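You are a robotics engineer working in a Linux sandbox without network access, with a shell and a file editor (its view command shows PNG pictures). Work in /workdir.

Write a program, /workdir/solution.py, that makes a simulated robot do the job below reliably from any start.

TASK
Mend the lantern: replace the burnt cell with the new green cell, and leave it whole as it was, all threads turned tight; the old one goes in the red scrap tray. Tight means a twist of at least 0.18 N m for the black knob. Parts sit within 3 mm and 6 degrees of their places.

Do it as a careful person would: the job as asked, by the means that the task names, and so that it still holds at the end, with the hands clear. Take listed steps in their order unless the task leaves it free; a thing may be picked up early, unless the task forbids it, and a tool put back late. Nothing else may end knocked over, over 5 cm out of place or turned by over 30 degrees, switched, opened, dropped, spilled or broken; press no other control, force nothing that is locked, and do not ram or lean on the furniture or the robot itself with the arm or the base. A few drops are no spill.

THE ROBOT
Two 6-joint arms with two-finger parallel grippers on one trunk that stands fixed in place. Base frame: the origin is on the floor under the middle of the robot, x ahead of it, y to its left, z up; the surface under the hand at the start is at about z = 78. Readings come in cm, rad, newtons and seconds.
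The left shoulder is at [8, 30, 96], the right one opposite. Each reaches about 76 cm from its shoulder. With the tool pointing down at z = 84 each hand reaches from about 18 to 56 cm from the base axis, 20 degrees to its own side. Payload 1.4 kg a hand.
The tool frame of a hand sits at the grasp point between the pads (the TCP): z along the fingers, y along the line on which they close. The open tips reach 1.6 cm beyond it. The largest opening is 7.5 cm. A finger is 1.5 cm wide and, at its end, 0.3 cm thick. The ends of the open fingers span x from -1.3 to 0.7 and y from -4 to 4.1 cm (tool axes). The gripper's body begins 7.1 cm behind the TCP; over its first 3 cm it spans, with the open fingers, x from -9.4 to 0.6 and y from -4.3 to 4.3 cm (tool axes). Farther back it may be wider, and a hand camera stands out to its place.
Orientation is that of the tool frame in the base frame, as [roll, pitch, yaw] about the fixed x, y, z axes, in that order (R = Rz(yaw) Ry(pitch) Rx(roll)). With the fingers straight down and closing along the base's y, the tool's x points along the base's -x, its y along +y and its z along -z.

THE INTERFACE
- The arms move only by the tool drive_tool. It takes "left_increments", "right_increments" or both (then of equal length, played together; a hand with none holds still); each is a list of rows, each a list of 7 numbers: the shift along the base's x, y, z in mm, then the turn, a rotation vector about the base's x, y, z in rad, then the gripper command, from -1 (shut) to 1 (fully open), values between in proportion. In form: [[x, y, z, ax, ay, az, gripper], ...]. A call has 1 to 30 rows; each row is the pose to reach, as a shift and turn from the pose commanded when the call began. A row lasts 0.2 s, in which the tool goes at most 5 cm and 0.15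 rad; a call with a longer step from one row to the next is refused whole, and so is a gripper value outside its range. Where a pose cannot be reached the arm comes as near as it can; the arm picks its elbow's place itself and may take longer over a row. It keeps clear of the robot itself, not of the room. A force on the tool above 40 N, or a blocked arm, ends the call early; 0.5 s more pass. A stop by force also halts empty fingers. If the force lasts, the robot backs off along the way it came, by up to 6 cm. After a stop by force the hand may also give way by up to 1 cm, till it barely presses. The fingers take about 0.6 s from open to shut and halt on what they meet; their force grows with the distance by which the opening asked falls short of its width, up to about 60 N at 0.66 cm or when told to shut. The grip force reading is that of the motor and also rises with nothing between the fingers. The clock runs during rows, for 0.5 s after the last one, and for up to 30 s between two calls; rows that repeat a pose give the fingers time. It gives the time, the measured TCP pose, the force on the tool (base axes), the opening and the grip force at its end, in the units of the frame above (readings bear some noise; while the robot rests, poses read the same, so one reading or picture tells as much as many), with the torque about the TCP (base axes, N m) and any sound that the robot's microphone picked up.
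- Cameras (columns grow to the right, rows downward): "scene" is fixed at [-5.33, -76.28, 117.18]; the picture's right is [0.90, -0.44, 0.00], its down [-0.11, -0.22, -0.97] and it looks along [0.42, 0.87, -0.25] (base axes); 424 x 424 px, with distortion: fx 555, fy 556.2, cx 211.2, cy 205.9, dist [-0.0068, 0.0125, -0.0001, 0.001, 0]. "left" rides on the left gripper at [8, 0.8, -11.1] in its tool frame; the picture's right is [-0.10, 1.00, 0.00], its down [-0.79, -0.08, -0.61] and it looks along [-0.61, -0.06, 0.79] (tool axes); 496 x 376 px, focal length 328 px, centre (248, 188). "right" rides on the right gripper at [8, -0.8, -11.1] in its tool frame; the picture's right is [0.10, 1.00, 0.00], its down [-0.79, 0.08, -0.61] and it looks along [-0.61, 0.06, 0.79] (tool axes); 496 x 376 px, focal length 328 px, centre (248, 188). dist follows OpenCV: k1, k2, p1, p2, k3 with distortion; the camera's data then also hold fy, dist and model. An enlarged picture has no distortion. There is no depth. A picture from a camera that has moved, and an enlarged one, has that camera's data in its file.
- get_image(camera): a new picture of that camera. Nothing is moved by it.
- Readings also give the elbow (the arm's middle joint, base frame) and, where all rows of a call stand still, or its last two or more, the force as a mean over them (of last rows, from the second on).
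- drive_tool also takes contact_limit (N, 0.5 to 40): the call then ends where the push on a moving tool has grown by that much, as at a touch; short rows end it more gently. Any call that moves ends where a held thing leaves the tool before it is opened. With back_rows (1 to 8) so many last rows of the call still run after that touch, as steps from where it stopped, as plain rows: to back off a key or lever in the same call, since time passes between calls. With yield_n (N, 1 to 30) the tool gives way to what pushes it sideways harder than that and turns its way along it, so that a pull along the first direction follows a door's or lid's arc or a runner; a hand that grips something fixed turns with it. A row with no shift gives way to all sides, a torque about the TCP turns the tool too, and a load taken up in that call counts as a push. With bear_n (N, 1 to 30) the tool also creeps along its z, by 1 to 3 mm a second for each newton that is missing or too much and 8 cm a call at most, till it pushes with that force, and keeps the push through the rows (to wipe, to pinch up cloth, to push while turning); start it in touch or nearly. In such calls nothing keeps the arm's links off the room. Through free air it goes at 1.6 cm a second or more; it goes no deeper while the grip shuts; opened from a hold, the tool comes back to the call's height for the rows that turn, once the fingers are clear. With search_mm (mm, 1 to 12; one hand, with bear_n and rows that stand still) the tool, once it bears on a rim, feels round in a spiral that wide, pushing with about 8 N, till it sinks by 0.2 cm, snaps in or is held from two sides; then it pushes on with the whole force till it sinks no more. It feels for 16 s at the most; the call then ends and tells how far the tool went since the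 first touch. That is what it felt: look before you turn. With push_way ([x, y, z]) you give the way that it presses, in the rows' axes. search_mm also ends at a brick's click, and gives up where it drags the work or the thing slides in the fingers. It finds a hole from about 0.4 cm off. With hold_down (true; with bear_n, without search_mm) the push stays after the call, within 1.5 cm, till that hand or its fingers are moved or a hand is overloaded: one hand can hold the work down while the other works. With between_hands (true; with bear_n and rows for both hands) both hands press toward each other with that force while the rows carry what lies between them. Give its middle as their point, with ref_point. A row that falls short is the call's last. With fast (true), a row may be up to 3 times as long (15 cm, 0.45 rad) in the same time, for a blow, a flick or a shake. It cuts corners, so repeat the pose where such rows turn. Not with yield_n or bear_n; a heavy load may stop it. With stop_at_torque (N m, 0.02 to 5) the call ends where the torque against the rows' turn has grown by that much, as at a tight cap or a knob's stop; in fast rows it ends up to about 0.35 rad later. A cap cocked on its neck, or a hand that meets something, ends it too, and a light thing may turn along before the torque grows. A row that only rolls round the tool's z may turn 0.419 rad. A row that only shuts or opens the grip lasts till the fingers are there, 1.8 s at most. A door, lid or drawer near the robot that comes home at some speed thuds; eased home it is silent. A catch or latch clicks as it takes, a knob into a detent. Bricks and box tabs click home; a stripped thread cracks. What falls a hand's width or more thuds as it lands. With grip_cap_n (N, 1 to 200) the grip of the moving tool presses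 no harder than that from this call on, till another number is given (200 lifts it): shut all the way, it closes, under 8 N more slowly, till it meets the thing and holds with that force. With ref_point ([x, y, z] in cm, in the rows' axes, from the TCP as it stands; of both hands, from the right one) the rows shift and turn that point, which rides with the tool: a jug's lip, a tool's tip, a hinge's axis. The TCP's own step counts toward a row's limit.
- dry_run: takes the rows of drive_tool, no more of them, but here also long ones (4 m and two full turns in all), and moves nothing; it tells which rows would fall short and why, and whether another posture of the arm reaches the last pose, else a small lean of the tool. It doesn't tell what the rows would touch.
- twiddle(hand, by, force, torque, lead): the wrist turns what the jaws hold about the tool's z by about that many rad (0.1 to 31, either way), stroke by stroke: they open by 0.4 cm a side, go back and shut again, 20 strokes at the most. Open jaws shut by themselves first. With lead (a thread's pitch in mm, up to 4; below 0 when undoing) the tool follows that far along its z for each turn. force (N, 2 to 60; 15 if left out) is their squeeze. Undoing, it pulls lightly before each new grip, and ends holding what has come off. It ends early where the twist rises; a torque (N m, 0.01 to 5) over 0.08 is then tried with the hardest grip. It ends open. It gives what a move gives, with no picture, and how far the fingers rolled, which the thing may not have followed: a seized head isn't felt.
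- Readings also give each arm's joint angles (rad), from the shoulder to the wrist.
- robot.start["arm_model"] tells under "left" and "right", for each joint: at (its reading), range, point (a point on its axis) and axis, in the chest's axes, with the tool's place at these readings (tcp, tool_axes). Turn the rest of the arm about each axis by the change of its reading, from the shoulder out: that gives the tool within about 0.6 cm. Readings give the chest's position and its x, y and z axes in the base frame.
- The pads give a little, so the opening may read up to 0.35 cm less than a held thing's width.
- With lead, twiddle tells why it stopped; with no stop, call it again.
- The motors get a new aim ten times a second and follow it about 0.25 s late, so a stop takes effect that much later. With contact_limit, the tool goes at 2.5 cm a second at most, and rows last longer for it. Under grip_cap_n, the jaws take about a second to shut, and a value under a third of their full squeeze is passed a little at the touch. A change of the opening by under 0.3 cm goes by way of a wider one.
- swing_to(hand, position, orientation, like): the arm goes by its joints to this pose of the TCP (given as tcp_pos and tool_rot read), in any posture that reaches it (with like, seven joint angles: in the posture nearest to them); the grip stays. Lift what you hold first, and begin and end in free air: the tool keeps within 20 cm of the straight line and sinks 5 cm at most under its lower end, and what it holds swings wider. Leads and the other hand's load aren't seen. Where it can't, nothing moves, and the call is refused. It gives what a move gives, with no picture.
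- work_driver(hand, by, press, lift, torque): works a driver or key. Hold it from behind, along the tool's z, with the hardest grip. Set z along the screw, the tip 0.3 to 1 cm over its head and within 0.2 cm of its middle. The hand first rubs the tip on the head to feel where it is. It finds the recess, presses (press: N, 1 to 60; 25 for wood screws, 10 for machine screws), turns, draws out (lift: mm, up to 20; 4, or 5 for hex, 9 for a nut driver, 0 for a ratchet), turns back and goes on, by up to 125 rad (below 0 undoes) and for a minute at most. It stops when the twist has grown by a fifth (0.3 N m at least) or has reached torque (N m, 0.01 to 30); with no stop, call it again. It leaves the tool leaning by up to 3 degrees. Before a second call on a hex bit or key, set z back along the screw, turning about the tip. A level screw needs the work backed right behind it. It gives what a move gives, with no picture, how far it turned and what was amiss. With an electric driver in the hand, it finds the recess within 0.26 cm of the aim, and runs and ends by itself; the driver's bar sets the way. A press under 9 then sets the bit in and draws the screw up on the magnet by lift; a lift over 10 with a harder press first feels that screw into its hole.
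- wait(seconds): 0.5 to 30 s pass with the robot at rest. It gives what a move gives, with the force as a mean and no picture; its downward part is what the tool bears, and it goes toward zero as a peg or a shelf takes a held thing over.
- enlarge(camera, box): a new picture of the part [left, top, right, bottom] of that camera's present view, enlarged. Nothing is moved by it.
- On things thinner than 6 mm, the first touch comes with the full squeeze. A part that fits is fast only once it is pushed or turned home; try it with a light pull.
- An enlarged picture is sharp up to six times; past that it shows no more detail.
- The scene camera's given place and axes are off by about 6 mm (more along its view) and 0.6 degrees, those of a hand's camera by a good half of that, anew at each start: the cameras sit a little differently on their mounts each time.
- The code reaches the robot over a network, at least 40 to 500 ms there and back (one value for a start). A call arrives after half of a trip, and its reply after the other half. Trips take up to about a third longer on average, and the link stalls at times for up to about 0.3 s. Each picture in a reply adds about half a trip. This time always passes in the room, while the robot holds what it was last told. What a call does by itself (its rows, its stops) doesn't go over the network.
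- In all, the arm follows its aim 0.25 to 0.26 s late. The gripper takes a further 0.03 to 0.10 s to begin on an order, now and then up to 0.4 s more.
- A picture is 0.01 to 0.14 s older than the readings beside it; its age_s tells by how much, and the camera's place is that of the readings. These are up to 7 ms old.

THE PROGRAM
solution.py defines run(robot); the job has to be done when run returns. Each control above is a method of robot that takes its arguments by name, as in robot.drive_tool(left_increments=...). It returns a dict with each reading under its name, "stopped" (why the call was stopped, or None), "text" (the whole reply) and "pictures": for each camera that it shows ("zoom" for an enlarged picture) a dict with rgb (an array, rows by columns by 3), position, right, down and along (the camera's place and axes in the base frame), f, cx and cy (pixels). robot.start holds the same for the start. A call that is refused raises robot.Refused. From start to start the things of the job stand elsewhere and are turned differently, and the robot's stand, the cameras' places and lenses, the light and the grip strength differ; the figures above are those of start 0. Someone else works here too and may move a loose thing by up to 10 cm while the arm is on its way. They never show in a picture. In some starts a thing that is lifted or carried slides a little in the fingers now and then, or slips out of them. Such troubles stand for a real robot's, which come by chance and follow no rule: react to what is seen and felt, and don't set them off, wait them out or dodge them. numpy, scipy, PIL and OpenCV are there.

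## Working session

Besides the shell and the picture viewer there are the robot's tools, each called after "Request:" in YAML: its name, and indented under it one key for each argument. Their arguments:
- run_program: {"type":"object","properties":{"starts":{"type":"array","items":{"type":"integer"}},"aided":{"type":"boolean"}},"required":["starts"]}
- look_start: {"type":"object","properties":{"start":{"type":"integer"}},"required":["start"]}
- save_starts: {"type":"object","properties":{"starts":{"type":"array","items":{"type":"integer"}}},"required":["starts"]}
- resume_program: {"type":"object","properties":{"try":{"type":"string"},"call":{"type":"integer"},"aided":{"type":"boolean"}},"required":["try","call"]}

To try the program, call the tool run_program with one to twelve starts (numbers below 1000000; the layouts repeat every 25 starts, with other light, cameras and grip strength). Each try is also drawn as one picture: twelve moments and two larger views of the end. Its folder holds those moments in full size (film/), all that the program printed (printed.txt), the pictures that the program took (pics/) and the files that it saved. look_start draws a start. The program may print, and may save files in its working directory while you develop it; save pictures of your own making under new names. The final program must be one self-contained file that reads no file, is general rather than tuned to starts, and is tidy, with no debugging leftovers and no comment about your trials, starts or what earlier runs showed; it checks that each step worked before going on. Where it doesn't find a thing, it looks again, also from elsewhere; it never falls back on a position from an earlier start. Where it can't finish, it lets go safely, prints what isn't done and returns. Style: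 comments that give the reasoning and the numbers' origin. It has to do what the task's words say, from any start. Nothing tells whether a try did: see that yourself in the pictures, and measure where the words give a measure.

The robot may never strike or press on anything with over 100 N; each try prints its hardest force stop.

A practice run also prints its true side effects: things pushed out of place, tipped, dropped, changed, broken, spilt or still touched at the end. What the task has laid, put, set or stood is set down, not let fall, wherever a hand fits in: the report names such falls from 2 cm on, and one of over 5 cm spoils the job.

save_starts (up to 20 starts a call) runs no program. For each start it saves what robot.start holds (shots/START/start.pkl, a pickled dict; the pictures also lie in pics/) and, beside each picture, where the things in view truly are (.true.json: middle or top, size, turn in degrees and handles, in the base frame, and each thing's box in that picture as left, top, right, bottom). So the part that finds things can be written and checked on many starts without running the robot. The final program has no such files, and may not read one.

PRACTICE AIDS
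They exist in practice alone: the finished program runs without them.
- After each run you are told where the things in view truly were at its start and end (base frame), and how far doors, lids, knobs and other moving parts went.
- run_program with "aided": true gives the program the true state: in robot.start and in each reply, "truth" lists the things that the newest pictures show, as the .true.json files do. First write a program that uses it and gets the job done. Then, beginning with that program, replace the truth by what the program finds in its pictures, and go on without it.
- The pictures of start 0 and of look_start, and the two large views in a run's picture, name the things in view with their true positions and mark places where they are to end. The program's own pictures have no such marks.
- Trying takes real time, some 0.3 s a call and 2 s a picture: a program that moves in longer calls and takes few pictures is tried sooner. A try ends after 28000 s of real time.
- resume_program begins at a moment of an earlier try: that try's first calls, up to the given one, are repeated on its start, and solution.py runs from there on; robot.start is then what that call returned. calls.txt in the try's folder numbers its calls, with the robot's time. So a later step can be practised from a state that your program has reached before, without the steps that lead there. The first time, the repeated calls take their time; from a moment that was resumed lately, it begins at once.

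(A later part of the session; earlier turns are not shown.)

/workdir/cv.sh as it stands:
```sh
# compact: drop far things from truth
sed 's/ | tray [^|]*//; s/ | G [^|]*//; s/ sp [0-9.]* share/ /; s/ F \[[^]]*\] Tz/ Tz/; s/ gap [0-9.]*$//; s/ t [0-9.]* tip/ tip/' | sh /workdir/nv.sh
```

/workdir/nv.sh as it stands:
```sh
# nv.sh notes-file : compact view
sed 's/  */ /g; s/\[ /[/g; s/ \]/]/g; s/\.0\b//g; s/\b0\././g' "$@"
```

```bash
cd /workdir; grep -B7 -A1 -m1 "TROUBLE" /tmp/sim0/notes.txt | sh cv.sh | cut -c1-170; grep -A22 -m1 "> find burnt" /tmp/sim0/notes.txt | sh cv.sh | cut -c1-170; echo; grep -B26 -m1 "TROUBLE" /tmp/sim19/notes.txt | sh cv.sh | cut -c1-190; grep -E "see_tray|mv" /tmp/sim19/notes.txt | grep -B1 see_tray | sh cv.sh | cut -c1-60
```

```text
 < ground_is True [43. -14. 79.2] 2.1 True rise 2237
 mv 235 tip [42.78 -13.6 7.14] err [-. -.01 -.] [-. . .1] P 0 Tz 0
 > lower 
 mv 236 tip [42.64 -13.47 6.01] err [-.17 -.03 .97] [.5 .4 -.] P .5 Tz 0
 > let_go tray
 mv 239 tip [39.38 -9.63 9.97] err [-. -.02 -.] [-. . -.] P 0 Tz 0
 fit 240 burnt cell .07 foot [43.48 -13.57 .91] tilt [. .] moved [.69 .23 .19]
 ## TROUBLE the burnt cell isn't where it was
 > recover
 > find burnt cell 1 -50
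 mv 248 tip [17.66 11.33 23.] err [. -. .] [-. . -.] P 0 Tz 0
 fit 249 burnt cell 1.00 foot [32.03 -.72 -.37] tilt [-.3 -.1] moved [-.73 .67 -.37]
 fit 249 burnt cell 1.00 foot [31.87 -.56 -.18] tilt [-.2 -.1] moved [1.07 1.8 -.18]
 fit 249 burnt cell 1.00 foot [31.14 .17 .73] tilt [-.1 -.] moved [1.34 -1.39 .73]
 fit 249 burnt cell .40 foot [34.31 -3.08 -.03] tilt [-.4 -.4] moved [.08 .25 -.03]
 mv 250 tip [21.08 5.69 10.59] err [-. -. -.] [-. . -.] P 0 Tz 0
 fit 251 burnt cell .94 foot [30.52 .29 .59] tilt [. -.] moved [-.62 .13 -.14]
 < way_in (0, 30) burnt cell [30.52 .29 79.39] [30, 36, 42, 48, 54] rise 2237
 > take burnt cell 0 30
 mv 253 tip [27.11 4.42 9.79] err [-. . -.] [. . .] P 0 Tz 0
 fit 254 burnt cell .83 foot [31.02 .36 .49] tilt [-. .] moved [.51 .07 -.1]
 = rel head -104 || K 35.6 26.9 78.8 y0 | B 42.9 15 78.8 y73 | H 44.4 41 78.8 y0 | T 46.4 27.9 78.8 y0 | gc 31.6 -.4 78.8 y0 | bc 42.7 -13.9 79.2 y0
 mv 255 tip [29.99 1.58 6.68] err [-. . -.] [. . .] P 0 Tz 0
 fit 256 burnt cell .86 foot [31.02 .33 .47] tilt [-. -.] moved [-.01 -.03 -.01]
 = rel head -104 || K 35.6 26.9 78.8 y0 | B 42.9 15 78.8 y73 | H 44.4 41 78.8 y0 | T 46.4 27.9 78.8 y0 | gc 31.6 -.4 78.8 y0 | bc 42.7 -13.9 79.2 y0
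 mv 257 tip [30.78 .59 5.67] err [-. -.01 -.] [. . .] P 0 Tz 0
 shut 20 1.7 0
 > lift
 mv 259 tip [28.84 2.88 9.19] err [. -. .] [-. -. -.] P 0 Tz 0
 fit 260 burnt cell 1.00 foot [29.36 2.29 3.86] tilt [-1. 1.1] moved [.24 -.26 -.14]
 fit 260 burnt cell 1.00 foot [29.42 2.21 3.75] tilt [.1 -.3] moved [.35 -.41 -.24]
 = held [2.48 .01 6.61] pitch -1.5 || K 35.6 26.9 78.8 y0 | B 42.9 15 78.8 y73 | H 44.4 41 78.8 y0 | T 46.4 27.9 78.8 y0 | gc 29.6 1.9 82.4 y0 | bc 42.7 -13.9 79.2 y0

 = held [.09 .03 2.1] pitch .3 || K 44 17 95 y15 | B 48.1 15.6 78.8 y-176 | H 48.1 15.6 90.3 y0 | T 48.1 15.6 83.6 y0 | gc 48.1 14.1 79.3 y118 | bc 47.3 -13.3 79.2 y0
 > line_up knob 0 .2
 mv 457 tip [41.95 17.76 16.36] err [-. -.02 -.] [-. . -.] P 0 Tz -.13
 fit 458 knob 1.00 foot [42.49 17.6 16.03] tilt [-. .1] moved [.01 -. -.01]
 fit 458 knob 1.00 foot [42.5 17.6 16.02] tilt [-.1 .1] moved [.01 -.01 -.01]
 = held [.08 .03 2.11] pitch .2 || K 42.5 17.4 95 y15 | B 48.1 15.6 78.8 y-176 | H 48.1 15.6 90.3 y0 | T 48.1 15.6 83.6 y0 | gc 48.1 14.1 79.3 y118 | bc 47.3 -13.3 79.2 y0
 fit 459 lantern .95 foot [47.68 15.86 .11] tilt [. -.1] moved [-.32 .08 .11]
 = rel [-5.16 1.87 15.92] head 1 || K 42.5 17.4 95 y15 | B 48.1 15.6 78.8 y-176 | H 48.1 15.6 90.3 y0 | T 48.1 15.6 83.6 y0 | gc 48.1 14.1 79.3 y118 | bc 47.3 -13.3 79.2 y0
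 mv 460 tip [44.49 16.89 16.34] err [. .01 -.] [-.1 . .] P 0 Tz -.13
 fit 461 lantern .95 foot [47.77 15.84 .03] tilt [.1 -.1] moved [.1 -. .03]
 = rel [-2.74 .95 15.97] head 1 || K 45 16.6 94.9 y15 | B 48.1 15.6 78.8 y-176 | H 48.1 15.6 90.3 y0 | T 48.1 15.6 83.6 y0 | gc 48.1 14.1 79.3 y118 | bc 47.3 -13.3 79.2 y0
 mv 462 tip [47.42 15.88 15.96] err [. -.04 -.] [-.1 . -.] P 0 Tz -.13
 fit 463 lantern 1.00 foot [47.89 15.82 .05] tilt [.1 -.1] moved [.12 -.02 .05]
 = rel [.05 -.08 15.58] head 1 || K 47.9 15.6 94.5 y15 | B 48.1 15.6 78.8 y-176 | H 48.1 15.6 90.3 y0 | T 48.1 15.6 83.6 y0 | gc 48.1 14.1 79.3 y118 | bc 47.3 -13.3 79.2 y0
 mv 464 tip [47.54 15.84 15.98] err [. -.06 .] [-.1 . -.1] P 0 Tz -.13
 mv 465 tip [47.43 15.86 14.64] err [-.1 -.07 .45] [.1 .4 -.1] P .5 Tz -.13
 fit 466 lantern .83 foot [48. 15.74 -.06] tilt [-.1 -.] moved [.08 -.07 -.06]
 = rel [. -.03 14.36] head 1 || K 48 15.6 93.2 y15 | B 48.1 15.6 78.8 y-176 | H 48.1 15.6 90.3 y0 | T 48.1 15.6 83.6 y0 | gc 48.1 14.1 79.3 y118 | bc 47.3 -13.3 79.2 y0
 mv 467 tip [44.88 16.9 14.84] err [-2.69 .1 .29] [3.4 8.7 .1] P 12 Tz -.13
 mv 468 tip [46.28 17.08 14.79] err [-1.05 -1.36 .25] [3.4 6.8 .1] P 12 Tz -.13
 > regrip 14.6 65 2.8 40
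 mv 471 tip [47.69 15.5 14.49] err [-.02 .04 -.03] [.1 .2 -.] P 0 Tz 0
 fit 472 lantern .87 foot [47.58 15.58 -.] tilt [1. .] moved [-.27 -.15 -.01]
 = rel head 1 || K 46.2 16.5 93.2 y0 | B 48.1 15.6 78.8 y-176 | H 48.1 15.6 90.3 y0 | T 48.1 15.6 83.6 y0 | gc 48.1 14.1 79.3 y118 | bc 47.3 -13.3 79.2 y0
 mv 473 tip [47.68 15.29 14.57] err [-.01 .02 -.] [. .1 -.] P 0 Tz 0
 shut 40 0 0
 ## TROUBLE the fingers missed their hold on the lantern
 mv 236 tip [17.65 11.32 23.02] err [.02 -. .02] [-. -. .] P
 < see_tray False rise 2305
 mv 238 tip [26.41 21.71 22.99] err [.04 -.02 -.01] [-. . .2
 < see_tray False rise 2305
 mv 240 tip [27.27 35.7 22.99] err [.04 .01 -.01] [. . -.1] 
 < see_tray False rise 2305
 mv 242 tip [35.74 10.64 11.81] err [.02 -.05 .05] [-.1 -.1 
 < see_tray False rise 2305
 mv 244 tip [42.77 26.84 11.76] err [. . .] [. -. .] P 0 Tz 
 < see_tray False rise 2305
 mv 246 tip [22.94 2.85 22.95] err [.01 -. -.05] [.1 .1 -.] 
 < see_tray True rise 2305
--
 mv 259 tip [40.76 -7.23 13.13] err [. .03 .] [.1 -.1 -.2] P
 < see_tray True rise 2305
```

```bash
cd /workdir; ls; wc -l src/*.py; ls runs
```

```text
all010.pkl
all010b.pkl
an1.py
an2.py
build.py
cv.sh
d1.py
d2.py
d3.py
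d4.py
d5.py
d6.py
d7.py
ed.py
kin.py
m.png
m0.png
m1.png
m2.png
mock.py
mont.py
nv.sh
ov.sh
pics
runs
shots
showfit.py
sim2.py
sn.sh
solution.py
src
src_016
src_old
start0
t1.py
t10.py
t11.py
t12.py
t13.py
t14.py
t2.py
t3.py
t4.py
t5.py
t6.py
t7.py
t8.py
t9.py
tab.py
util.py
   302 src/arm.py
    36 src/arm0.py
    91 src/arm1.py
    89 src/dev.py
    19 src/devlog.py
   107 src/ex1.py
    17 src/ex2.py
    10 src/ex3.py
   103 src/geo.py
   959 src/job.py
    24 src/parts.py
   117 src/vis0.py
   261 src/vision.py
  2135 total
002_start1
004_start14
005_start0
006_start3
007_start13
008_start3
009_start3
010_start0
010_start1
010_start2
010_start8
012_start0
012_start1
012_start3
012_start5
013_start0
013_start1
013_start3
013_start5
014_start0
014_start3
015_start0
015_start13
015_start3
016_start0
016_start1
016_start10
016_start19
016_start3
016_start5
```

```bash
cd /workdir; cat src/geo.py src/vision.py
```

```text
from collections import namedtuple
from itertools import product

import cv2
import numpy as np
from scipy.spatial.transform import Rotation

UP = np.array([0.0, 0.0, 1.0])
DEG = np.pi / 180


def unit(v):
    return v / np.linalg.norm(v)


def rot(v):
    """Rotation matrix of a rotation vector."""
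    return cv2.Rodrigues(np.array(v, float))[0]


def rotvec(R):
    return Rotation.from_matrix(R).as_rotvec()


def turn(degrees):
    """Rotation about the vertical, anticlockwise from above."""
    return rot(UP * np.radians(degrees))


def swing(a, b):
    """Rotation vector of the shortest turn from direction a to direction b."""
    c = np.cross(a, b)
    s = np.linalg.norm(c)
    return c * (np.arctan2(s, a @ b) / s) if s > 1e-9 else np.zeros(3)


def angle(a, b):
    return np.degrees(np.linalg.norm(swing(unit(a), unit(b))))


def wrap(degrees):
    return (degrees + 180.0) % 360.0 - 180.0


def heading(v):
    return np.degrees(np.arctan2(v[1], v[0]))


def at(xy, z):
    return np.array([xy[0], xy[1], z], float)


def across(axis):
    """Two unit vectors square to an axis."""
    e = unit(np.cross(axis, [0.0, 1.0, 0.0] if abs(axis[1]) < 0.9 else [1.0, 0.0, 0.0]))
    return e, np.cross(axis, e)


class Pose:
    """A rigid placement: x -> R x + p."""

    def __init__(self, p=(0, 0, 0), R=np.eye(3)):
        self.p, self.R = np.array(p, float), np.array(R, float)

    def __call__(self, x):
        return np.asarray(x, float) @ self.R.T + self.p

    def __matmul__(self, other):
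        return Pose(self(other.p), self.R @ other.R)

    def inv(self):
        return Pose(-self.R.T @ self.p, self.R.T)

    @property
    def axis(self):
        return self.R[:, 2]

    @property
    def yaw(self):
        return heading(self.R[:, 0])

    def shifted(self, d):
        return Pose(self.p + d, self.R)

    def raised(self, h):
        """Slid along its own axis."""
        return self.shifted(self.axis * h)

    def turned(self, R, about):
        return Pose(about + R @ (self.p - about), R @ self.R)

    def toward(self, other, share):
        return Pose(self.p + (other.p - self.p) * share,
                    rot(rotvec(other.R @ self.R.T) * share) @ self.R)


def line(poses, step):
    """Poses along the straight lines between these, at most so many cm and 0.11 rad apart."""
    rows = []
    for a, b in zip(poses, poses[1:]):
        n = int(max(np.linalg.norm(b.p - a.p) / step, np.linalg.norm(rotvec(b.R @ a.R.T)) / 0.11)) + 1
        rows += [a.toward(b, (k + 1) / n) for k in range(n)]
    return rows
from geo import *

# ------------------------------------------------------------------------------------------------
# Seeing. Everything that is handled is round, so it is modelled as a stack of cones, and its pose
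# is found by laying the stack's outline on the edges in a picture.
# ------------------------------------------------------------------------------------------------

# look: what tells its edge from the surroundings ("green", "dark", "any" contrast, or None for
# none); shaded: its edges also show against its own colour; bore: radius of an opening at its top.
Cone = namedtuple("Cone", "z0 z1 r0 r1 look shaded bore", defaults=(False, 0.0))
NEAR = 4  # px; so near to where an edge belongs, any contrast is taken for it


def lifted(cones, h):
    return [c._replace(z0=c.z0 + h, z1=c.z1 + h) for c in cones]


def looking(cones, look):
    return [c._replace(look=look) for c in cones]


class Thing:
    def __init__(self, name, cones, pose=None):
        self.name, self.cones, self.pose = name, cones, pose

    def placed(self, pose):
        return Thing(self.name, self.cones, pose)

    def swollen(self, by):
        return Thing(self.name, [Cone(c.z0 - by, c.z1 + by, c.r0 + by, c.r1 + by, c.look) for c in self.cones], self.pose)

    @property
    def height(self):
        return max(c.z1 for c in self.cones)

    @property
    def radius(self):
        return max(max(c.r0, c.r1) for c in self.cones)

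    def distance(self, points):
        """How far points are from it, with each cone taken for a cylinder."""
        x = self.pose.inv()(points)
        out, z = np.hypot(x[:, 0], x[:, 1]), x[:, 2]
        return np.min([np.hypot(np.maximum(out - max(c.r0, c.r1), 0), z - z.clip(c.z0, c.z1)) for c in self.cones], 0)

    def hides(self, eye, points, look=None):
        """Which lines of sight pass through it (through its cones of one look, if that is given)."""
        inverse = self.pose.inv()
        o = inverse(eye)
        d = inverse(points) - o
        dz = np.where(np.abs(d[:, 2]) < 1e-6, 1e-6, d[:, 2])
        hidden = np.zeros(len(points), bool)
        for c in self.cones:
            if look and c.look != look:
                continue
            t0, t1 = (c.z0 - o[2]) / dz, (c.z1 - o[2]) / dz
            near, far = np.maximum(np.minimum(t0, t1), 0), np.minimum(np.maximum(t0, t1), 1)
            # A t^2 + 2 B t + C is negative where the line is inside the cone.
            taper = (c.r1 - c.r0) / (c.z1 - c.z0)
            r, dr = c.r0 + taper * (o[2] - c.z0), taper * d[:, 2]
            A, B, C = (d[:, :2] ** 2).sum(1) - dr ** 2, d[:, :2] @ o[:2] - r * dr, o[:2] @ o[:2] - r ** 2
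            deepest = np.clip(-B / np.where(np.abs(A) < 1e-9, 1e-9, A), near, np.maximum(near, far))
            inside = np.min([A * t * t + 2 * B * t + C for t in (near, far, deepest)], 0) < 0
            hidden |= (near < far) & inside & (np.hypot(*(o[:2] + t1[:, None] * d[:, :2]).T) >= c.bore)
        return hidden

    def outline(self, eye, others=(), shading=False, step=0.2):
        """Points of its outline as seen from the eye, their outward normals, and their looks."""
        o = self.pose.inv()(eye)
        rows, owners = [], []
        for c in self.cones:
            if c.look is None:
                continue
            for r, z in ((c.r0, c.z0), (c.r1, c.z1)):
                a = np.linspace(0, 2 * np.pi, max(16, int(2 * np.pi * r / step)), endpoint=False)
                out = np.c_[np.cos(a), np.sin(a), 0 * a]
                rows.append(np.c_[out * r + UP * z, np.cross(UP, out), out])
            grazing = (c.r0 + (c.r1 - c.r0) * (o[2] - c.z0) / (c.z1 - c.z0)) / np.hypot(*o[:2])
            n = int((c.z1 - c.z0) / step)
            for side in (-1, 1) if abs(grazing) < 1 and n else ():
                a = np.arctan2(o[1], o[0]) + side * np.arccos(grazing)
                out = np.array([np.cos(a), np.sin(a), 0])
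                low, high = out * c.r0 + UP * c.z0, out * c.r1 + UP * c.z1
                line = low + np.outer((np.arange(n) + 0.5) / n, high - low)
                rows.append(np.c_[line, np.tile(np.r_[unit(high - low), out], (n, 1))])
            owners += [c] * (sum(map(len, rows)) - len(owners))
        rows, looks = np.vstack(rows), np.array([c.look for c in owners])
        points, along, out = self.pose(rows[:, :3]), rows[:, 3:6] @ self.pose.R.T, rows[:, 6:] @ self.pose.R.T
        normals = np.cross(points - eye, along)
        normals *= (np.sign((normals * out).sum(1) + 1e-12) / np.linalg.norm(normals, axis=1))[:, None]
        # An edge shows if nothing stands before it; before its own colour it shows by shading only.
        keep, inner = np.ones(len(points), bool), np.zeros(len(points), bool)
        behind = eye + 3 * (points + 0.1 * normals - eye)
        for thing in (self, *others):
            keep &= ~thing.hides(eye, points + 0.02 * normals)
            for look in set(looks):
                inner |= (looks == look) & thing.hides(eye, behind, look)
        keep &= ~inner | [shading and c.shaded for c in owners]
        return points[keep], normals[keep], np.where(inner, "shade", looks)[keep]


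class View:
    """A picture with its camera; pose is where the camera is believed to be, read where it is told to be."""

    def __init__(self, picture):
        u, _, v = np.linalg.svd(np.array([picture["right"], picture["down"], picture["along"]], float).T)
        self.pose = self.read = Pose(picture["position"], u @ v)
        self.f = np.array([picture["f"], picture.get("fy", picture["f"])], float)
        self.centre = np.array([picture["cx"], picture["cy"]]) - 0.5  # counted from a pixel's middle
        self.rgb = np.asarray(picture["rgb"], np.float32)
        self.h, self.w = self.rgb.shape[:2]
        if "dist" in picture:
            lens = np.vstack([np.c_[np.diag(self.f), self.centre], [0, 0, 1]])
            self.rgb = cv2.undistort(self.rgb, lens, np.array(picture["dist"], float))
        self.covered = np.zeros((self.h, self.w), np.uint8)  # by the gripper itself
        self.sharp = cv2.GaussianBlur(self.rgb, (0, 0), 0.5)
        # Ratios and logarithms, so that the light's strength drops out; the added constants keep
        # the grain of dark pixels down. A clear edge is a step of 0.2 to 0.5 in any of them.
        soft = cv2.GaussianBlur(self.rgb, (0, 0), 0.8)
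        r, g, b = np.moveaxis(soft, 2, 0)
        light = soft.mean(2) + 15
        self.maps = {"green": (g - (r + b) / 2) / light, "red": (r - np.maximum(g, b) - np.abs(g - b)) / light,
                     "dark": -0.45 * np.log(soft.max(2) + 12), "any": 0.3 * np.log(soft + 12)}

    def project(self, points, pose=None):
        pose = pose or self.pose
        x = (np.asarray(points) - pose.p) @ pose.R
        return x[..., :2] / np.maximum(x[..., 2:], 1e-3) * self.f + self.centre

    def ray(self, uv):
        return np.concatenate([(uv - self.centre) / self.f, np.ones(uv.shape[:-1] + (1,))], -1) @ self.pose.R.T

    def shows(self, uv):
        inside = ((uv > 3) & (uv < [self.w - 4, self.h - 4])).all(-1)
        u, v = np.moveaxis(np.where(inside[..., None], uv, 0).round().astype(int), -1, 0)
        return inside & (self.covered[v, u] == 0)

    def sample(self, image, uv):
        uv = np.clip(uv, -1, 1e4).astype(np.float32)
        return cv2.remap(image, uv[..., 0], uv[..., 1], cv2.INTER_LINEAR, borderMode=cv2.BORDER_REPLICATE)

    def value(self, look, points):
        """How much the picture has that look where these points show."""
        return self.sample(self.maps[look], self.project(points)[None])[0]

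    def step(self, look, inner, outer):
        """How much more the picture has that look at the inner than at the outer pixels."""
        image = self.maps["any" if look == "shade" else look]
        change = self.sample(image, inner) - self.sample(image, outer)
        return np.linalg.norm(change, axis=2) if image.ndim == 3 else change

    def edges(self, uv, normals, looks, reach):
        """Along each normal, how far off (px) the nearest clear edge of that look lies, and its strength."""
        shifts = np.arange(-reach - 1, reach + 1.01, 0.5)
        offsets, strength = np.zeros(len(uv)), np.zeros(len(uv))
        for look in set(looks):
            mine = looks == look
            n = normals[mine, None]
            lines = [uv[mine, None] + shifts[:, None] * n + aside * n[..., ::-1] * [1, -1] for aside in (-1.5, 0, 1.5)]
            steps, plain = (np.mean([self.step(kind, line - n, line + n) for line in lines], 0) for kind in (look, "any"))
            if reach <= NEAR:
                steps = np.maximum(steps, plain / 2)
            best = np.argmax(np.minimum(steps, 0.25 + 0.2 * steps) * np.exp(-0.5 * (shifts / reach) ** 2), 1)
            # The maps aren't linear in the light and would shift the edge; the plain colours don't.
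            slope = np.linalg.norm(sum(self.sample(self.sharp, line - n) - self.sample(self.sharp, line + n)
                                       for line in lines), axis=2)
            peak = np.argmax(slope * (np.abs(shifts - shifts[best, None]) <= 1.5), 1).clip(1, len(shifts) - 2)
            rows = np.arange(len(peak))
            a, b, c = (slope[rows, peak + k] for k in (-1, 0, 1))
            offsets[mine] = shifts[peak] + 0.5 * np.clip((a - c) / np.minimum(2 * (a - 2 * b + c), -1e-6), -1, 1)
            strength[mine] = steps[rows, best]
        return offsets, strength

    def outline(self, thing, others, shading=False):
        """The part of a thing's outline that is in the picture."""
        points, normals, looks = thing.outline(self.pose.p, others, shading)
        shown = self.shows(self.project(points))
        return points[shown], normals[shown], looks[shown]

    def match(self, points, normals, looks, margin):
        """Scores, from 0 to 1, of many outlines (rows): the contrast between just inside and just outside."""
        inner, outer = (self.project(points + side * margin * normals) for side in (-1, 1))
        seen = self.shows(inner) & self.shows(outer)
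        total = sum((np.clip(self.step(look, inner[:, looks == look], outer[:, looks == look]) / 0.2, 0, 1)
                     * seen[:, looks == look]).sum(1) for look in set(looks))
        return total / np.maximum(seen.sum(1), 0.7 * len(looks) + 1)

    def fit(self, thing, others, spread, aside=None):
        """The thing's pose in this picture, and the share of its outline that is then found on edges.

        spread: how far off the pose it has may be: ahead, aside and up (cm), in pitch and roll (degrees).
        """
        up = thing.pose.axis
        ahead = unit(np.cross(self.pose.R[:, 0] if aside is None else aside, up))
        axes, spread = np.array([ahead, np.cross(up, ahead), up]), np.array(spread) * [1, 1, 1, DEG, DEG]
        points, normals, looks = self.outline(thing, others)
        if len(points) < 12:
            return thing.pose, 0.0
        # Things nearby offer wrong edges, so the fit starts from the pose it has and from the best
        # few of a grid of shifts, and the best ending is kept.
        margin = max(0.1, spread[:3].max() / 4)
        grid = np.array(list(product(*(np.arange(-n, n + 1) * margin for n in (2 * spread[:3] / margin).astype(int)))))
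        some = slice(None, None, len(points) // 100 + 1)
        score = self.match(points[some] + (grid @ axes)[:, None], normals[some], looks[some], margin)
        score *= np.exp(-0.03 * ((grid / spread[:3]) ** 2).sum(1))
        starts = [np.zeros(3)] + [shift for shift in peaks(grid, score, 2.5 * margin, 2) if shift.any()]
        reach = 1.5 * margin * self.f[0] / np.linalg.norm(points.mean(0) - self.pose.p)
        return max((self.refine(thing, others, axes, spread, shift, reach) for shift in starts), key=lambda r: r[0])[1:]

    def refine(self, thing, others, axes, spread, shift, first_reach):
        middle = UP * (thing.height + min(c.z0 for c in thing.cones)) / 2
        pose, tilts = thing.pose.shifted(shift @ axes), axes[[1, 0]]
        for reach in np.r_[np.geomspace(np.clip(first_reach, 5, 14), 3, 4), 2.5, 2.5]:
            points, normals, looks = self.outline(thing.placed(pose), others, reach <= NEAR)
            if np.sum(looks != "shade") < 12:
                return -np.inf, thing.pose, 0.0
            uv = self.project(points)
            ways = (normals @ self.pose.R)[:, :2]
            flat = np.linalg.norm(ways, axis=1)
            offsets, strength = self.edges(uv, ways / flat[:, None], looks, reach)
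            pixels_per_cm = self.f[0] / ((points - self.pose.p) @ self.pose.axis) / flat
            J = np.c_[normals @ axes.T, np.cross(points - pose(middle), normals) @ tilts.T] * pixels_per_cm[:, None]
            gone = np.r_[axes @ (pose(middle) - thing.pose(middle)), tilts @ swing(thing.pose.axis, pose.axis)]
            change = robust(J, offsets, strength, spread, gone, reach)
            pose = pose.turned(rot(change[3:] @ tilts), pose(middle)).shifted(change[:3] @ axes)
        miss, found = np.abs(offsets - J @ change), strength > 0.07
        merit = np.mean(found * np.exp(-0.5 * miss ** 2)) - 0.005 * np.sum(((gone + change) / spread) ** 2)
        return merit, pose, np.mean((found & (miss < 1.3))[looks != "shade"])

    def search(self, thing, feet, margin):
        """The few of many places on one level where the thing, standing upright, suits the picture best."""
        eye = self.pose.p
        feet = feet[self.shows(self.project(feet + UP * thing.height / 2))]
        if not len(feet):
            return []
        # One outline serves for all places, once it is turned to face the camera.
        away = feet[:, :2] - eye[:2]
        distance = np.linalg.norm(away, axis=1)
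        points, normals, looks = thing.placed(Pose()).outline(
            np.array([-np.median(distance), 0, eye[2] - feet[0, 2]]), step=thing.radius / 4)
        ahead = np.c_[away / distance[:, None], np.zeros(len(feet))]
        axes = np.stack([ahead, np.cross(UP, ahead), np.tile(UP, (len(feet), 1))], 1)
        return peaks(feet, self.match(feet[:, None] + points @ axes, normals @ axes, looks, margin), 2 * thing.radius, 4, 0.45)


def peaks(places, score, apart, count, least=0.0):
    found = []
    while len(found) < count and score.max() > least:
        found.append(places[np.argmax(score)])
        score = score * (np.linalg.norm(places - found[-1], axis=1) > apart)
    return found


def robust(J, offsets, strength, spread, gone, reach):
    """Least squares for edge offsets (px), with faint and stray edges weighted down."""
    change, prior = np.zeros(J.shape[1]), np.diag(spread ** -2.0)
    for scale in (reach, reach / 2, max(0.6, reach / 4), max(0.5, reach / 5)):
        # Neighbouring edge points err together, so each counts as if it were 2 px off.
        weight = np.clip((strength - 0.03) / 0.08, 0, 1) / (1 + ((offsets - J @ change) / scale) ** 2) ** 2 / 4
        change = np.linalg.solve(J.T @ (J * weight[:, None]) + prior, J.T @ (weight * offsets) - prior @ gone)
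    return change
```

```bash
cd /workdir; cat src/parts.py src/arm.py
```

```text
from vision import *

# ------------------------------------------------------------------------------------------------
# The parts, in cm from each one's own foot. These are the lantern's measures, taken from close-up
# pictures; a rounded edge is drawn a little short, as it shows.
# ------------------------------------------------------------------------------------------------

BOARD_Z = 78.8  # top of the rework board
BODY = [Cone(0, 0.3, 3.6, 3.6, "green"), Cone(0.3, 0.6, 3.6, 2.99, "green"), Cone(0.6, 4.68, 2.99, 2.99, "green", True),
        Cone(4.68, 5.0, 2.7, 2.62, "green", bore=2.5)]
ROD = [Cone(5.0, 13.7, 0.3, 0.3, "any"), Cone(13.7, 14.68, 0.275, 0.275, "any"), Cone(14.68, 14.8, 0.275, 0.19, "any")]
TOWER = [Cone(0.03, 2.78, 2.99, 2.99, "green", True), Cone(2.78, 7.0, 2.7, 2.7, None)]  # with the clear globe on it
HAT = [Cone(0, 0.3, 2.4, 2.4, None), Cone(0.3, 0.5, 3.5, 3.5, "green"), Cone(0.5, 1.15, 3.5, 1.2, "green"),
       Cone(1.15, 2.23, 1.2, 1.2, "green", True)]
KNOB = [Cone(0, 1.42, 1.39, 1.39, "dark", True), Cone(1.42, 1.6, 1.39, 0.5, "dark")]
# A cell's can, the silver band and the rim above it, and the ring and button of its terminal.
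GREEN_CELL = [Cone(z0, z1, r, r, "green", True) for z0, z1, r in
              ((0.03, 5.63, 0.92), (5.63, 6.25, 0.92), (6.25, 6.37, 0.9), (6.37, 6.38, 0.58), (6.38, 6.48, 0.37))]
ANY_CELL = [Cone(0.03, 6.37, 0.92, 0.92, "any")]
ROD_TOP = 14.8
WELL = np.array([1.45, 0, 0.45])  # a cell's foot in the lantern; the other well lies opposite
BUTTON = np.array([3.05, 0, 2.95])  # middle of the black button on the body's side
TRAY_FLOOR, TRAY_RIM = 0.4, 3.5  # above the board
PITCH, THREAD = 0.1, 6 * 360  # of the knob's thread (cm), and its length (degrees)
from parts import *

# ------------------------------------------------------------------------------------------------
# The arm. Its readings come from the motors and put the tool some degrees off, so the true pose is
# reckoned from the joints and from a set of errors that is learnt by looking at the lantern.
# Its joints stick, so each is aimed past its goal by as much as it has been found to trail.
# ------------------------------------------------------------------------------------------------

REAL_JOINTS = [0, 1, 3, 4, 5, 6]  # the third of the seven that are listed never moves
# The errors: joint offsets (rad); flex of the big and the wrist joints (rad per N m); height (cm)
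# and tilt of the stand; the camera's mount (cm, rad); and, learnt with them, the lantern's x and y.
OFFSET, FLEX, STAND, MOUNT, SPOT = slice(0, 6), slice(6, 8), slice(8, 11), slice(11, 17), slice(17, 19)
# Means and spreads as measured on this type of arm. The first joint's offset only turns the whole
# scene, so it is held at nothing.
ERROR_MEAN = np.r_[np.zeros(6), 0.05 * DEG, 1.4 * DEG, 0.5, 0.3 * DEG, 1.2 * DEG, np.zeros(8)]
ERROR_SPREAD = np.r_[np.array([0.01, 1.5, 1.5, 5, 3, 4, 0.1, 0.6]) * DEG,
                     1.5, DEG, DEG, 0.25, 0.25, 0.35, [0.4 * DEG] * 3, 50, 50]
PLAY = np.array([0.22, 0.05, 0.05, 0.1, 0.12, 0.12]) * DEG  # half the backlash, measured by reversing
STIFFNESS = np.array([80, 80, 80, 10, 10, 10.0])  # N m per rad by which a motor is short of its aim
FRICTION = np.array([8, 18, 18, 14, 14, 14]) * 1e-3  # rad by which a moving motor trails its aim
# Corners of a finger's outline as the camera sees it (tool axes, y from the pad), and the lowest
# corner of the fingertips when the tool leans back.
FINGER = np.array([[0.3, 1.1, -1.8], [0.63, 0.18, 1.6], [0.38, 0, 1.6], [-0.82, -0.02, 1.38], [-3.7, 0.08, -2.2]])
TIP = np.array([0.5, 0, 1.6])
# Balls (x, y, z, radius) that fill the gripper's body, its camera and the wrist, and one finger.
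HAND_BALLS = np.array([(x, y, -9.6, 3) for x in (-2, -6.6) for y in (-3.5, 0, 3.5)]
                      + [(8.6, 0.8, -12, 3), (3.5, 0, -12, 2.5), (-4.4, 0, -13, 4), (-6, 0, -17, 5), (-4.4, 0, -24, 5)])
FINGER_BALLS = np.array([(-0.2, 0.3, 1, 0.7), (-1, 0.7, -1, 1.3), (-1.8, 1.2, -3.5, 2), (-3, 1.5, -6, 2.5)])


class Trouble(Exception):
    """A step didn't go as planned."""


class Chain:
    """The kinematics of an arm, as its motors know them."""

    def __init__(self, model, chest):
        self.zero, self.range = (np.array(model[k])[REAL_JOINTS] for k in ("at", "range"))
        self.points = chest(np.array(model["point"])[REAL_JOINTS])
        self.axes = np.array([unit(chest.R @ a) for a in np.array(model["axis"])[REAL_JOINTS]])
        u, _, v = np.linalg.svd(np.array(model["tool_axes"]).T)
        self.tool = chest @ Pose(model["tcp"], u @ v)

    def forward(self, q):
        """Tool pose, Jacobian, and a point on each joint's axis."""
        R, t, points, axes = np.eye(3), np.zeros(3), np.zeros((6, 3)), np.zeros((6, 3))
        for j in range(6):
            points[j], axes[j] = R @ self.points[j] + t, R @ self.axes[j]
            R = R @ rot(self.axes[j] * (q[j] - self.zero[j]))
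            t = points[j] - R @ self.points[j]
        tool = Pose(t, R) @ self.tool
        return tool, np.vstack([np.cross(axes, tool.p - points).T, axes.T]), points

    def inverse(self, goal, q):
        """Joint angles near q for a pose, and by how much (about cm) they miss it."""
        weight = np.array([1, 1, 1, 20, 20, 20.0])
        for _ in range(30):
            tool, J, _ = self.forward(q)
            miss = np.r_[goal.p - tool.p, rotvec(goal.R @ tool.R.T)] * weight
            if np.linalg.norm(miss) < 1e-3:
                break
            J = J * weight[:, None]
            step = np.linalg.solve(J.T @ J + 0.05 * np.eye(6), J.T @ miss)
            q = np.clip(q + step * min(1, 0.4 / np.abs(step).max()), *self.range.T)
        return q, np.linalg.norm(miss)

    def loads(self, q, press):
        """Joint torques (N m) from the links' weight, and those it takes to press down with the tool."""
        tool, J, p = self.forward(q)
        centres = np.array([p[0], (p[1] + p[2]) / 2, (p[2] + p[3]) / 2, (p[3] + p[4]) / 2, p[5], tool([-3.5, 0, -9])])
        kg = np.array([0, 1.4, 1.0, 0.45, 0.4, 0.6])  # estimates; the learnt flex makes up for their scale
        moments = np.array([kg[j:] @ (centres[j:] - p[j]) for j in range(6)]) / 100
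        return (np.cross(moments, -9.81 * UP) * J[3:].T).sum(1), -J[2] * press / 100


class Hand:
    def __init__(self, robot, side, start):
        self.robot, self.side = robot, side
        self.chain = Chain(start["arm_model"][side], Pose(start["chest position"], np.array(start["chest axes"]).T))
        self.shoulder = self.chain.points[0]
        self.q = self.posture = np.array(start[side + "_joint angles"])[REAL_JOINTS]
        self.errors, self.cov = ERROR_MEAN.copy(), np.diag(ERROR_SPREAD ** 2)
        self.drag = np.array([-FRICTION, FRICTION])  # when moving down and up
        self.slack, self.press, self.jaws, self.astray = np.zeros(6), 0.0, 1.0, False
        self.take(start)
        self.command = self.read
        self.wide = View(start["pictures"][side])
        self.bracket = self.read.inv() @ self.wide.read

    def take(self, reply):
        side = self.side
        self.reply, self.gap, self.twist = reply, reply[side + "_finger_gap"], reply[side + "_ft_torque"][2]
        self.read = Pose(reply[side + "_tcp_pos"], Rotation.from_euler("xyz", reply[side + "_tool_rot"]).as_matrix())
        # The joints are worked out from the read pose, so that a command made from them has no bias.
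        q = self.chain.inverse(self.read, np.array(reply[side + "_joint angles"])[REAL_JOINTS])[0]
        self.slack = np.clip(self.slack + self.q - q, -PLAY, PLAY)
        self.q = q

    # Where the tool truly is

    def stand(self, errors):
        dz, *tilt = errors[STAND]
        return Pose(UP * dz).turned(rot([*tilt, 0]), self.shoulder + UP * dz)

    def bend(self, q, press, errors):
        weight, pressing = self.chain.loads(q, press)
        return errors[OFFSET] + np.repeat(errors[FLEX], 3) * (weight - pressing)

    def tool(self, errors=None):
        errors = self.errors if errors is None else errors
        return self.stand(errors) @ self.chain.forward(self.q + self.slack + self.bend(self.q, self.press, errors))[0]

    def motors(self, goal, q, press=0.0):
        """Motor angles for a true pose, and how far (rad) they keep from the limits; below 0 it's out of reach."""
        for _ in range(2):
            bend = self.bend(q, press, self.errors)
            links, miss = self.chain.inverse(self.stand(self.errors).inv() @ goal, q + bend)
            q = links - bend
        # The wrist's pitch is kept from its last 8 degrees, where the gripper nears the forearm.
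        low, high = self.chain.range.T
        return q, np.min([q - low, high - [0, 0, 0, 0.14, 0, 0] - q]) - 10 * miss

    def reaches(self, *goals, spare=0.03):
        return all(self.motors(goal, self.posture)[1] > spare for goal in goals)

    def balls(self, gap):
        fingers = FINGER_BALLS + [0, gap / 2, 0, 0]
        return np.vstack([HAND_BALLS, fingers, fingers * [1, -1, 1, 1]])

    def aimed(self, point, yaw, lean, what=TIP):
        """Tool pose that puts a point of the tool there; yaw counts from the way that leads from the shoulder."""
        R = turn(heading(point - self.shoulder) + yaw) @ rot([0, -lean * DEG, 0]) @ np.diag([-1.0, 1, -1])
        return Pose(point - R @ what, R)

    # Moving

    def send(self, commands, **options):
        """Plays motor-side poses as rows."""
        rows, last = [], self.command
        for goal in commands:
            steps = max(np.linalg.norm(goal.p - last.p) / 5, np.linalg.norm(rotvec(goal.R @ last.R.T)) / 0.15)
            n = int(steps / (2.9 if options.get("fast") else 0.97)) + 1
            rows += [last.toward(goal, (k + 1) / n) for k in range(n)]
            last = goal
        for first in range(0, len(rows), 30):
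            part, origin = rows[first:first + 30], self.command
            increments = [[*map(float, (r.p - origin.p) * 10), *map(float, rotvec(r.R @ origin.R.T)), self.jaws]
                          for r in part]
            self.take(self.robot.drive_tool(**{self.side + "_increments": increments}, **options))
            self.command = part[-1]
            if self.reply["stopped"]:
                self.command, self.astray = self.read, True
                raise Trouble(f"the arm was stopped: {self.reply['stopped']}")

    def follow(self, goals, press=0.0, rest=2, **options):
        """Takes the true tool through these poses, pressing down with so many N."""
        before = self.q
        q, way, commands = self.q + self.slack, np.zeros(6), []
        for goal in goals:
            wanted, spare = self.motors(goal, q, press)
            if spare < -3:
                raise Trouble(f"the {self.side} arm cannot reach {goal.p.round(1)}")
            # A joint is neither started nor reversed for less than the 1.5 mrad that a slip takes it;
            # one that is to stay is aimed at the middle of its dead band.
            moves = (np.abs(wanted - q) > 0.0015) | ((wanted - q) * way > 0)
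            way, q = np.where(moves, np.sign(wanted - q), way), np.where(moves, wanted, q)
            aim = np.where(way == 0, before + self.drag.mean(0), q + way * PLAY + np.where(way > 0, *self.drag[::-1]))
            commands.append(self.chain.forward(aim + self.chain.loads(q, press)[1] / STIFFNESS)[0])
        free, self.press = not (press or self.press), press
        self.send(commands + commands[-1:] * rest, **options)
        if free and not self.astray:
            for j in np.flatnonzero((self.q - before) * way > 0.003):
                k = int(way[j] > 0)
                self.drag[k, j] += 0.6 * np.clip(aim[j] - self.q[j] - self.drag[k, j], -0.006, 0.006)
            self.drag = np.clip(self.drag, [-1.7 * FRICTION, 0.3 * FRICTION], [-0.3 * FRICTION, 1.7 * FRICTION])

    def go(self, *goals, step=3.0, **options):
        """Straight from pose to pose, at so many cm a row, and slower at the end."""
        rows = line([self.tool(), *goals], step)
        if len(rows) > 2:
            rows[-1:] = [rows[-2].toward(rows[-1], share) for share in (0.6, 0.9, 1)]
        self.follow(rows, **options)

    def settle(self, goal, within=0.12, tries=2):
        """Goes to a pose, and again if stick and slip left the tool more than so many cm off."""
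        for _ in range(tries):
            here = self.tool()
            if np.linalg.norm((here.p - goal.p) * [1, 1, 0.5]) < within and angle(here.axis, goal.axis) < 1:
                break
            self.go(goal, step=1.5)

    def relax(self):
        """Stops pushing, and stays where it is."""
        self.press = 0.0
        self.send([self.chain.forward(self.q + self.drag.mean(0))[0]])

    def find_command(self):
        """A stop leaves the commanded pose unknown by the joints' dead band. To and fro in free air tells it."""
        misses = []
        for way, drag in zip((-1, 1), self.drag):
            aim = self.q + 0.04 * way + drag
            self.send([self.chain.forward(aim)[0]] * 4)
            misses.append(aim - drag - self.q)
        self.command, self.astray = self.chain.forward(aim - np.mean(misses, 0))[0], False

    def open(self, gap):
        self.jaws = float(np.clip(gap / 3.75 - 1, -1, 1))
        self.send([self.command])

    def shut(self, force):
        self.jaws = -1.0
        self.send([self.command], grip_cap_n=force)

    # Looking and learning

    @staticmethod
    def mounted(errors):
        return Pose(errors[MOUNT][:3], rot(errors[MOUNT][3:]))

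    @property
    def eye(self):
        """The camera's pose in the tool's frame."""
        return self.bracket @ self.mounted(self.errors)

    def camera(self, view, errors):
        # An enlarged picture has axes of its own, but the mount's error is the same.
        return self.tool(errors) @ self.bracket @ self.mounted(errors) @ (self.read @ self.bracket).inv() @ view.read

    def look(self, point=None, radius=None):
        """A picture, or an enlarged one of so many cm round a point."""
        tool, wide = self.tool(), self.wide
        if point is None:
            picture = self.robot.get_image(camera=self.side)["pictures"][self.side]
        else:
            camera, size = tool @ self.eye, np.array([wide.w, wide.h])
            box = size * np.clip(2 * radius * wide.f[0] / np.linalg.norm(point - camera.p) / wide.h, 1 / 6, 1)
            corner = np.clip(wide.project(point, camera) - box / 2, 0, size - box)
            box = np.r_[corner, corner + box].astype(int).tolist()
            picture = self.robot.enlarge(camera=self.side, box=box)["pictures"]["zoom"]
        view = View(picture)
        view.pose = self.camera(view, self.errors)
        # The fingers and the gripper's front, drawn 1.5 mm too large, are masked out.
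        finger = np.array([(0.8, -0.15, 1.8), (-1, -0.15, 1.6), (0.8, 0.4, 1.8), (0.9, -0.2, -6), (0.9, 3.2, -6),
                           (-9, -0.2, -6)]) + [0, self.gap / 2, 0]
        for shape in (finger, finger * [1, -1, 1], list(product((0.9, -9.4), (-7, 7), [-6]))):
            cv2.fillConvexPoly(view.covered, cv2.convexHull(view.project(tool(shape)).round().astype(np.int32)), 1)
        return view

    def learn(self, miss):
        """Iterated Kalman update; miss(errors) is a residual in units of its own spread."""
        x, prior = self.errors.copy(), self.errors
        for _ in range(2):
            r = miss(x)
            J = np.array([miss(x + e * 1e-4) - r for e in np.eye(len(x))]).T / 1e-4
            gain = self.cov @ J.T @ np.linalg.inv(J @ self.cov @ J.T + np.eye(len(r)))
            x = prior - gain @ (r + J @ (prior - x))
        self.errors, self.cov = x, self.cov - gain @ J @ self.cov

    def learn_mount(self, view):
        """Finds how the camera sits from where the open fingers show. Tells whether they were found."""
        points, ways = [], []
        for side in (-1, 1):
            corners = (FINGER + [0, self.gap / 2, 0]) * [1, side, 1]
            for a, b, n in zip(corners, corners[1:], (12, 3, 6, 12)):
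                points.append(np.linspace(a, b, n + 2)[1:-1])
                ways.append(np.tile(unit(a - b) * side, (n, 1)))
        points, ways = np.vstack(points), np.vstack(ways)

        def pixels(mount, shift=0.0):
            return view.project(points + shift, self.bracket @ Pose(mount[:3], rot(mount[3:])))

        mount = self.errors[MOUNT].copy()
        for reach in (16, 12, 8, 5, 3, 2):
            uv = pixels(mount)
            normals = (pixels(mount, ways * 0.01) - uv)[:, ::-1] * [1, -1]
            normals /= np.linalg.norm(normals, axis=1)[:, None]
            offsets, strength = view.edges(uv, normals, np.full(len(uv), "dark"), reach)
            J = np.array([((pixels(mount + e * 1e-4) - uv) * normals).sum(1) / 1e-4 for e in np.eye(6)]).T
            change = robust(J, offsets, strength, 2 * ERROR_SPREAD[MOUNT], mount, reach)
            mount += change
        good = (np.abs(offsets - J @ change) < 0.7) & (strength > 0.08)
        found = min(side.mean() for side in np.split(good, 2)) > 0.55
        if found:
            self.learn(lambda x: ((pixels(x[MOUNT]) - uv) * normals).sum(1)[good] - offsets[good])
        return found

    def learn_upright(self, view, pose, height):
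        """Learns from the lantern, seen with this pose, which in truth stands upright on the board."""
        seen = view.pose.inv() @ pose

        def miss(errors):  # a fit is good to 1 mm at the height where most is seen, and to 0.3 degrees
            found = self.camera(view, errors) @ seen
            return np.r_[(found(UP * height) - at(errors[SPOT], BOARD_Z + height)) / 0.1, found.axis[:2] / (0.3 * DEG)]

        self.learn(miss)
        view.pose = self.camera(view, self.errors)
        return view.pose @ seen

    def doubt_spot(self, spread):
        """The lantern may have moved by so many cm."""
        self.cov[SPOT, SPOT] += np.eye(2) * spread ** 2
```

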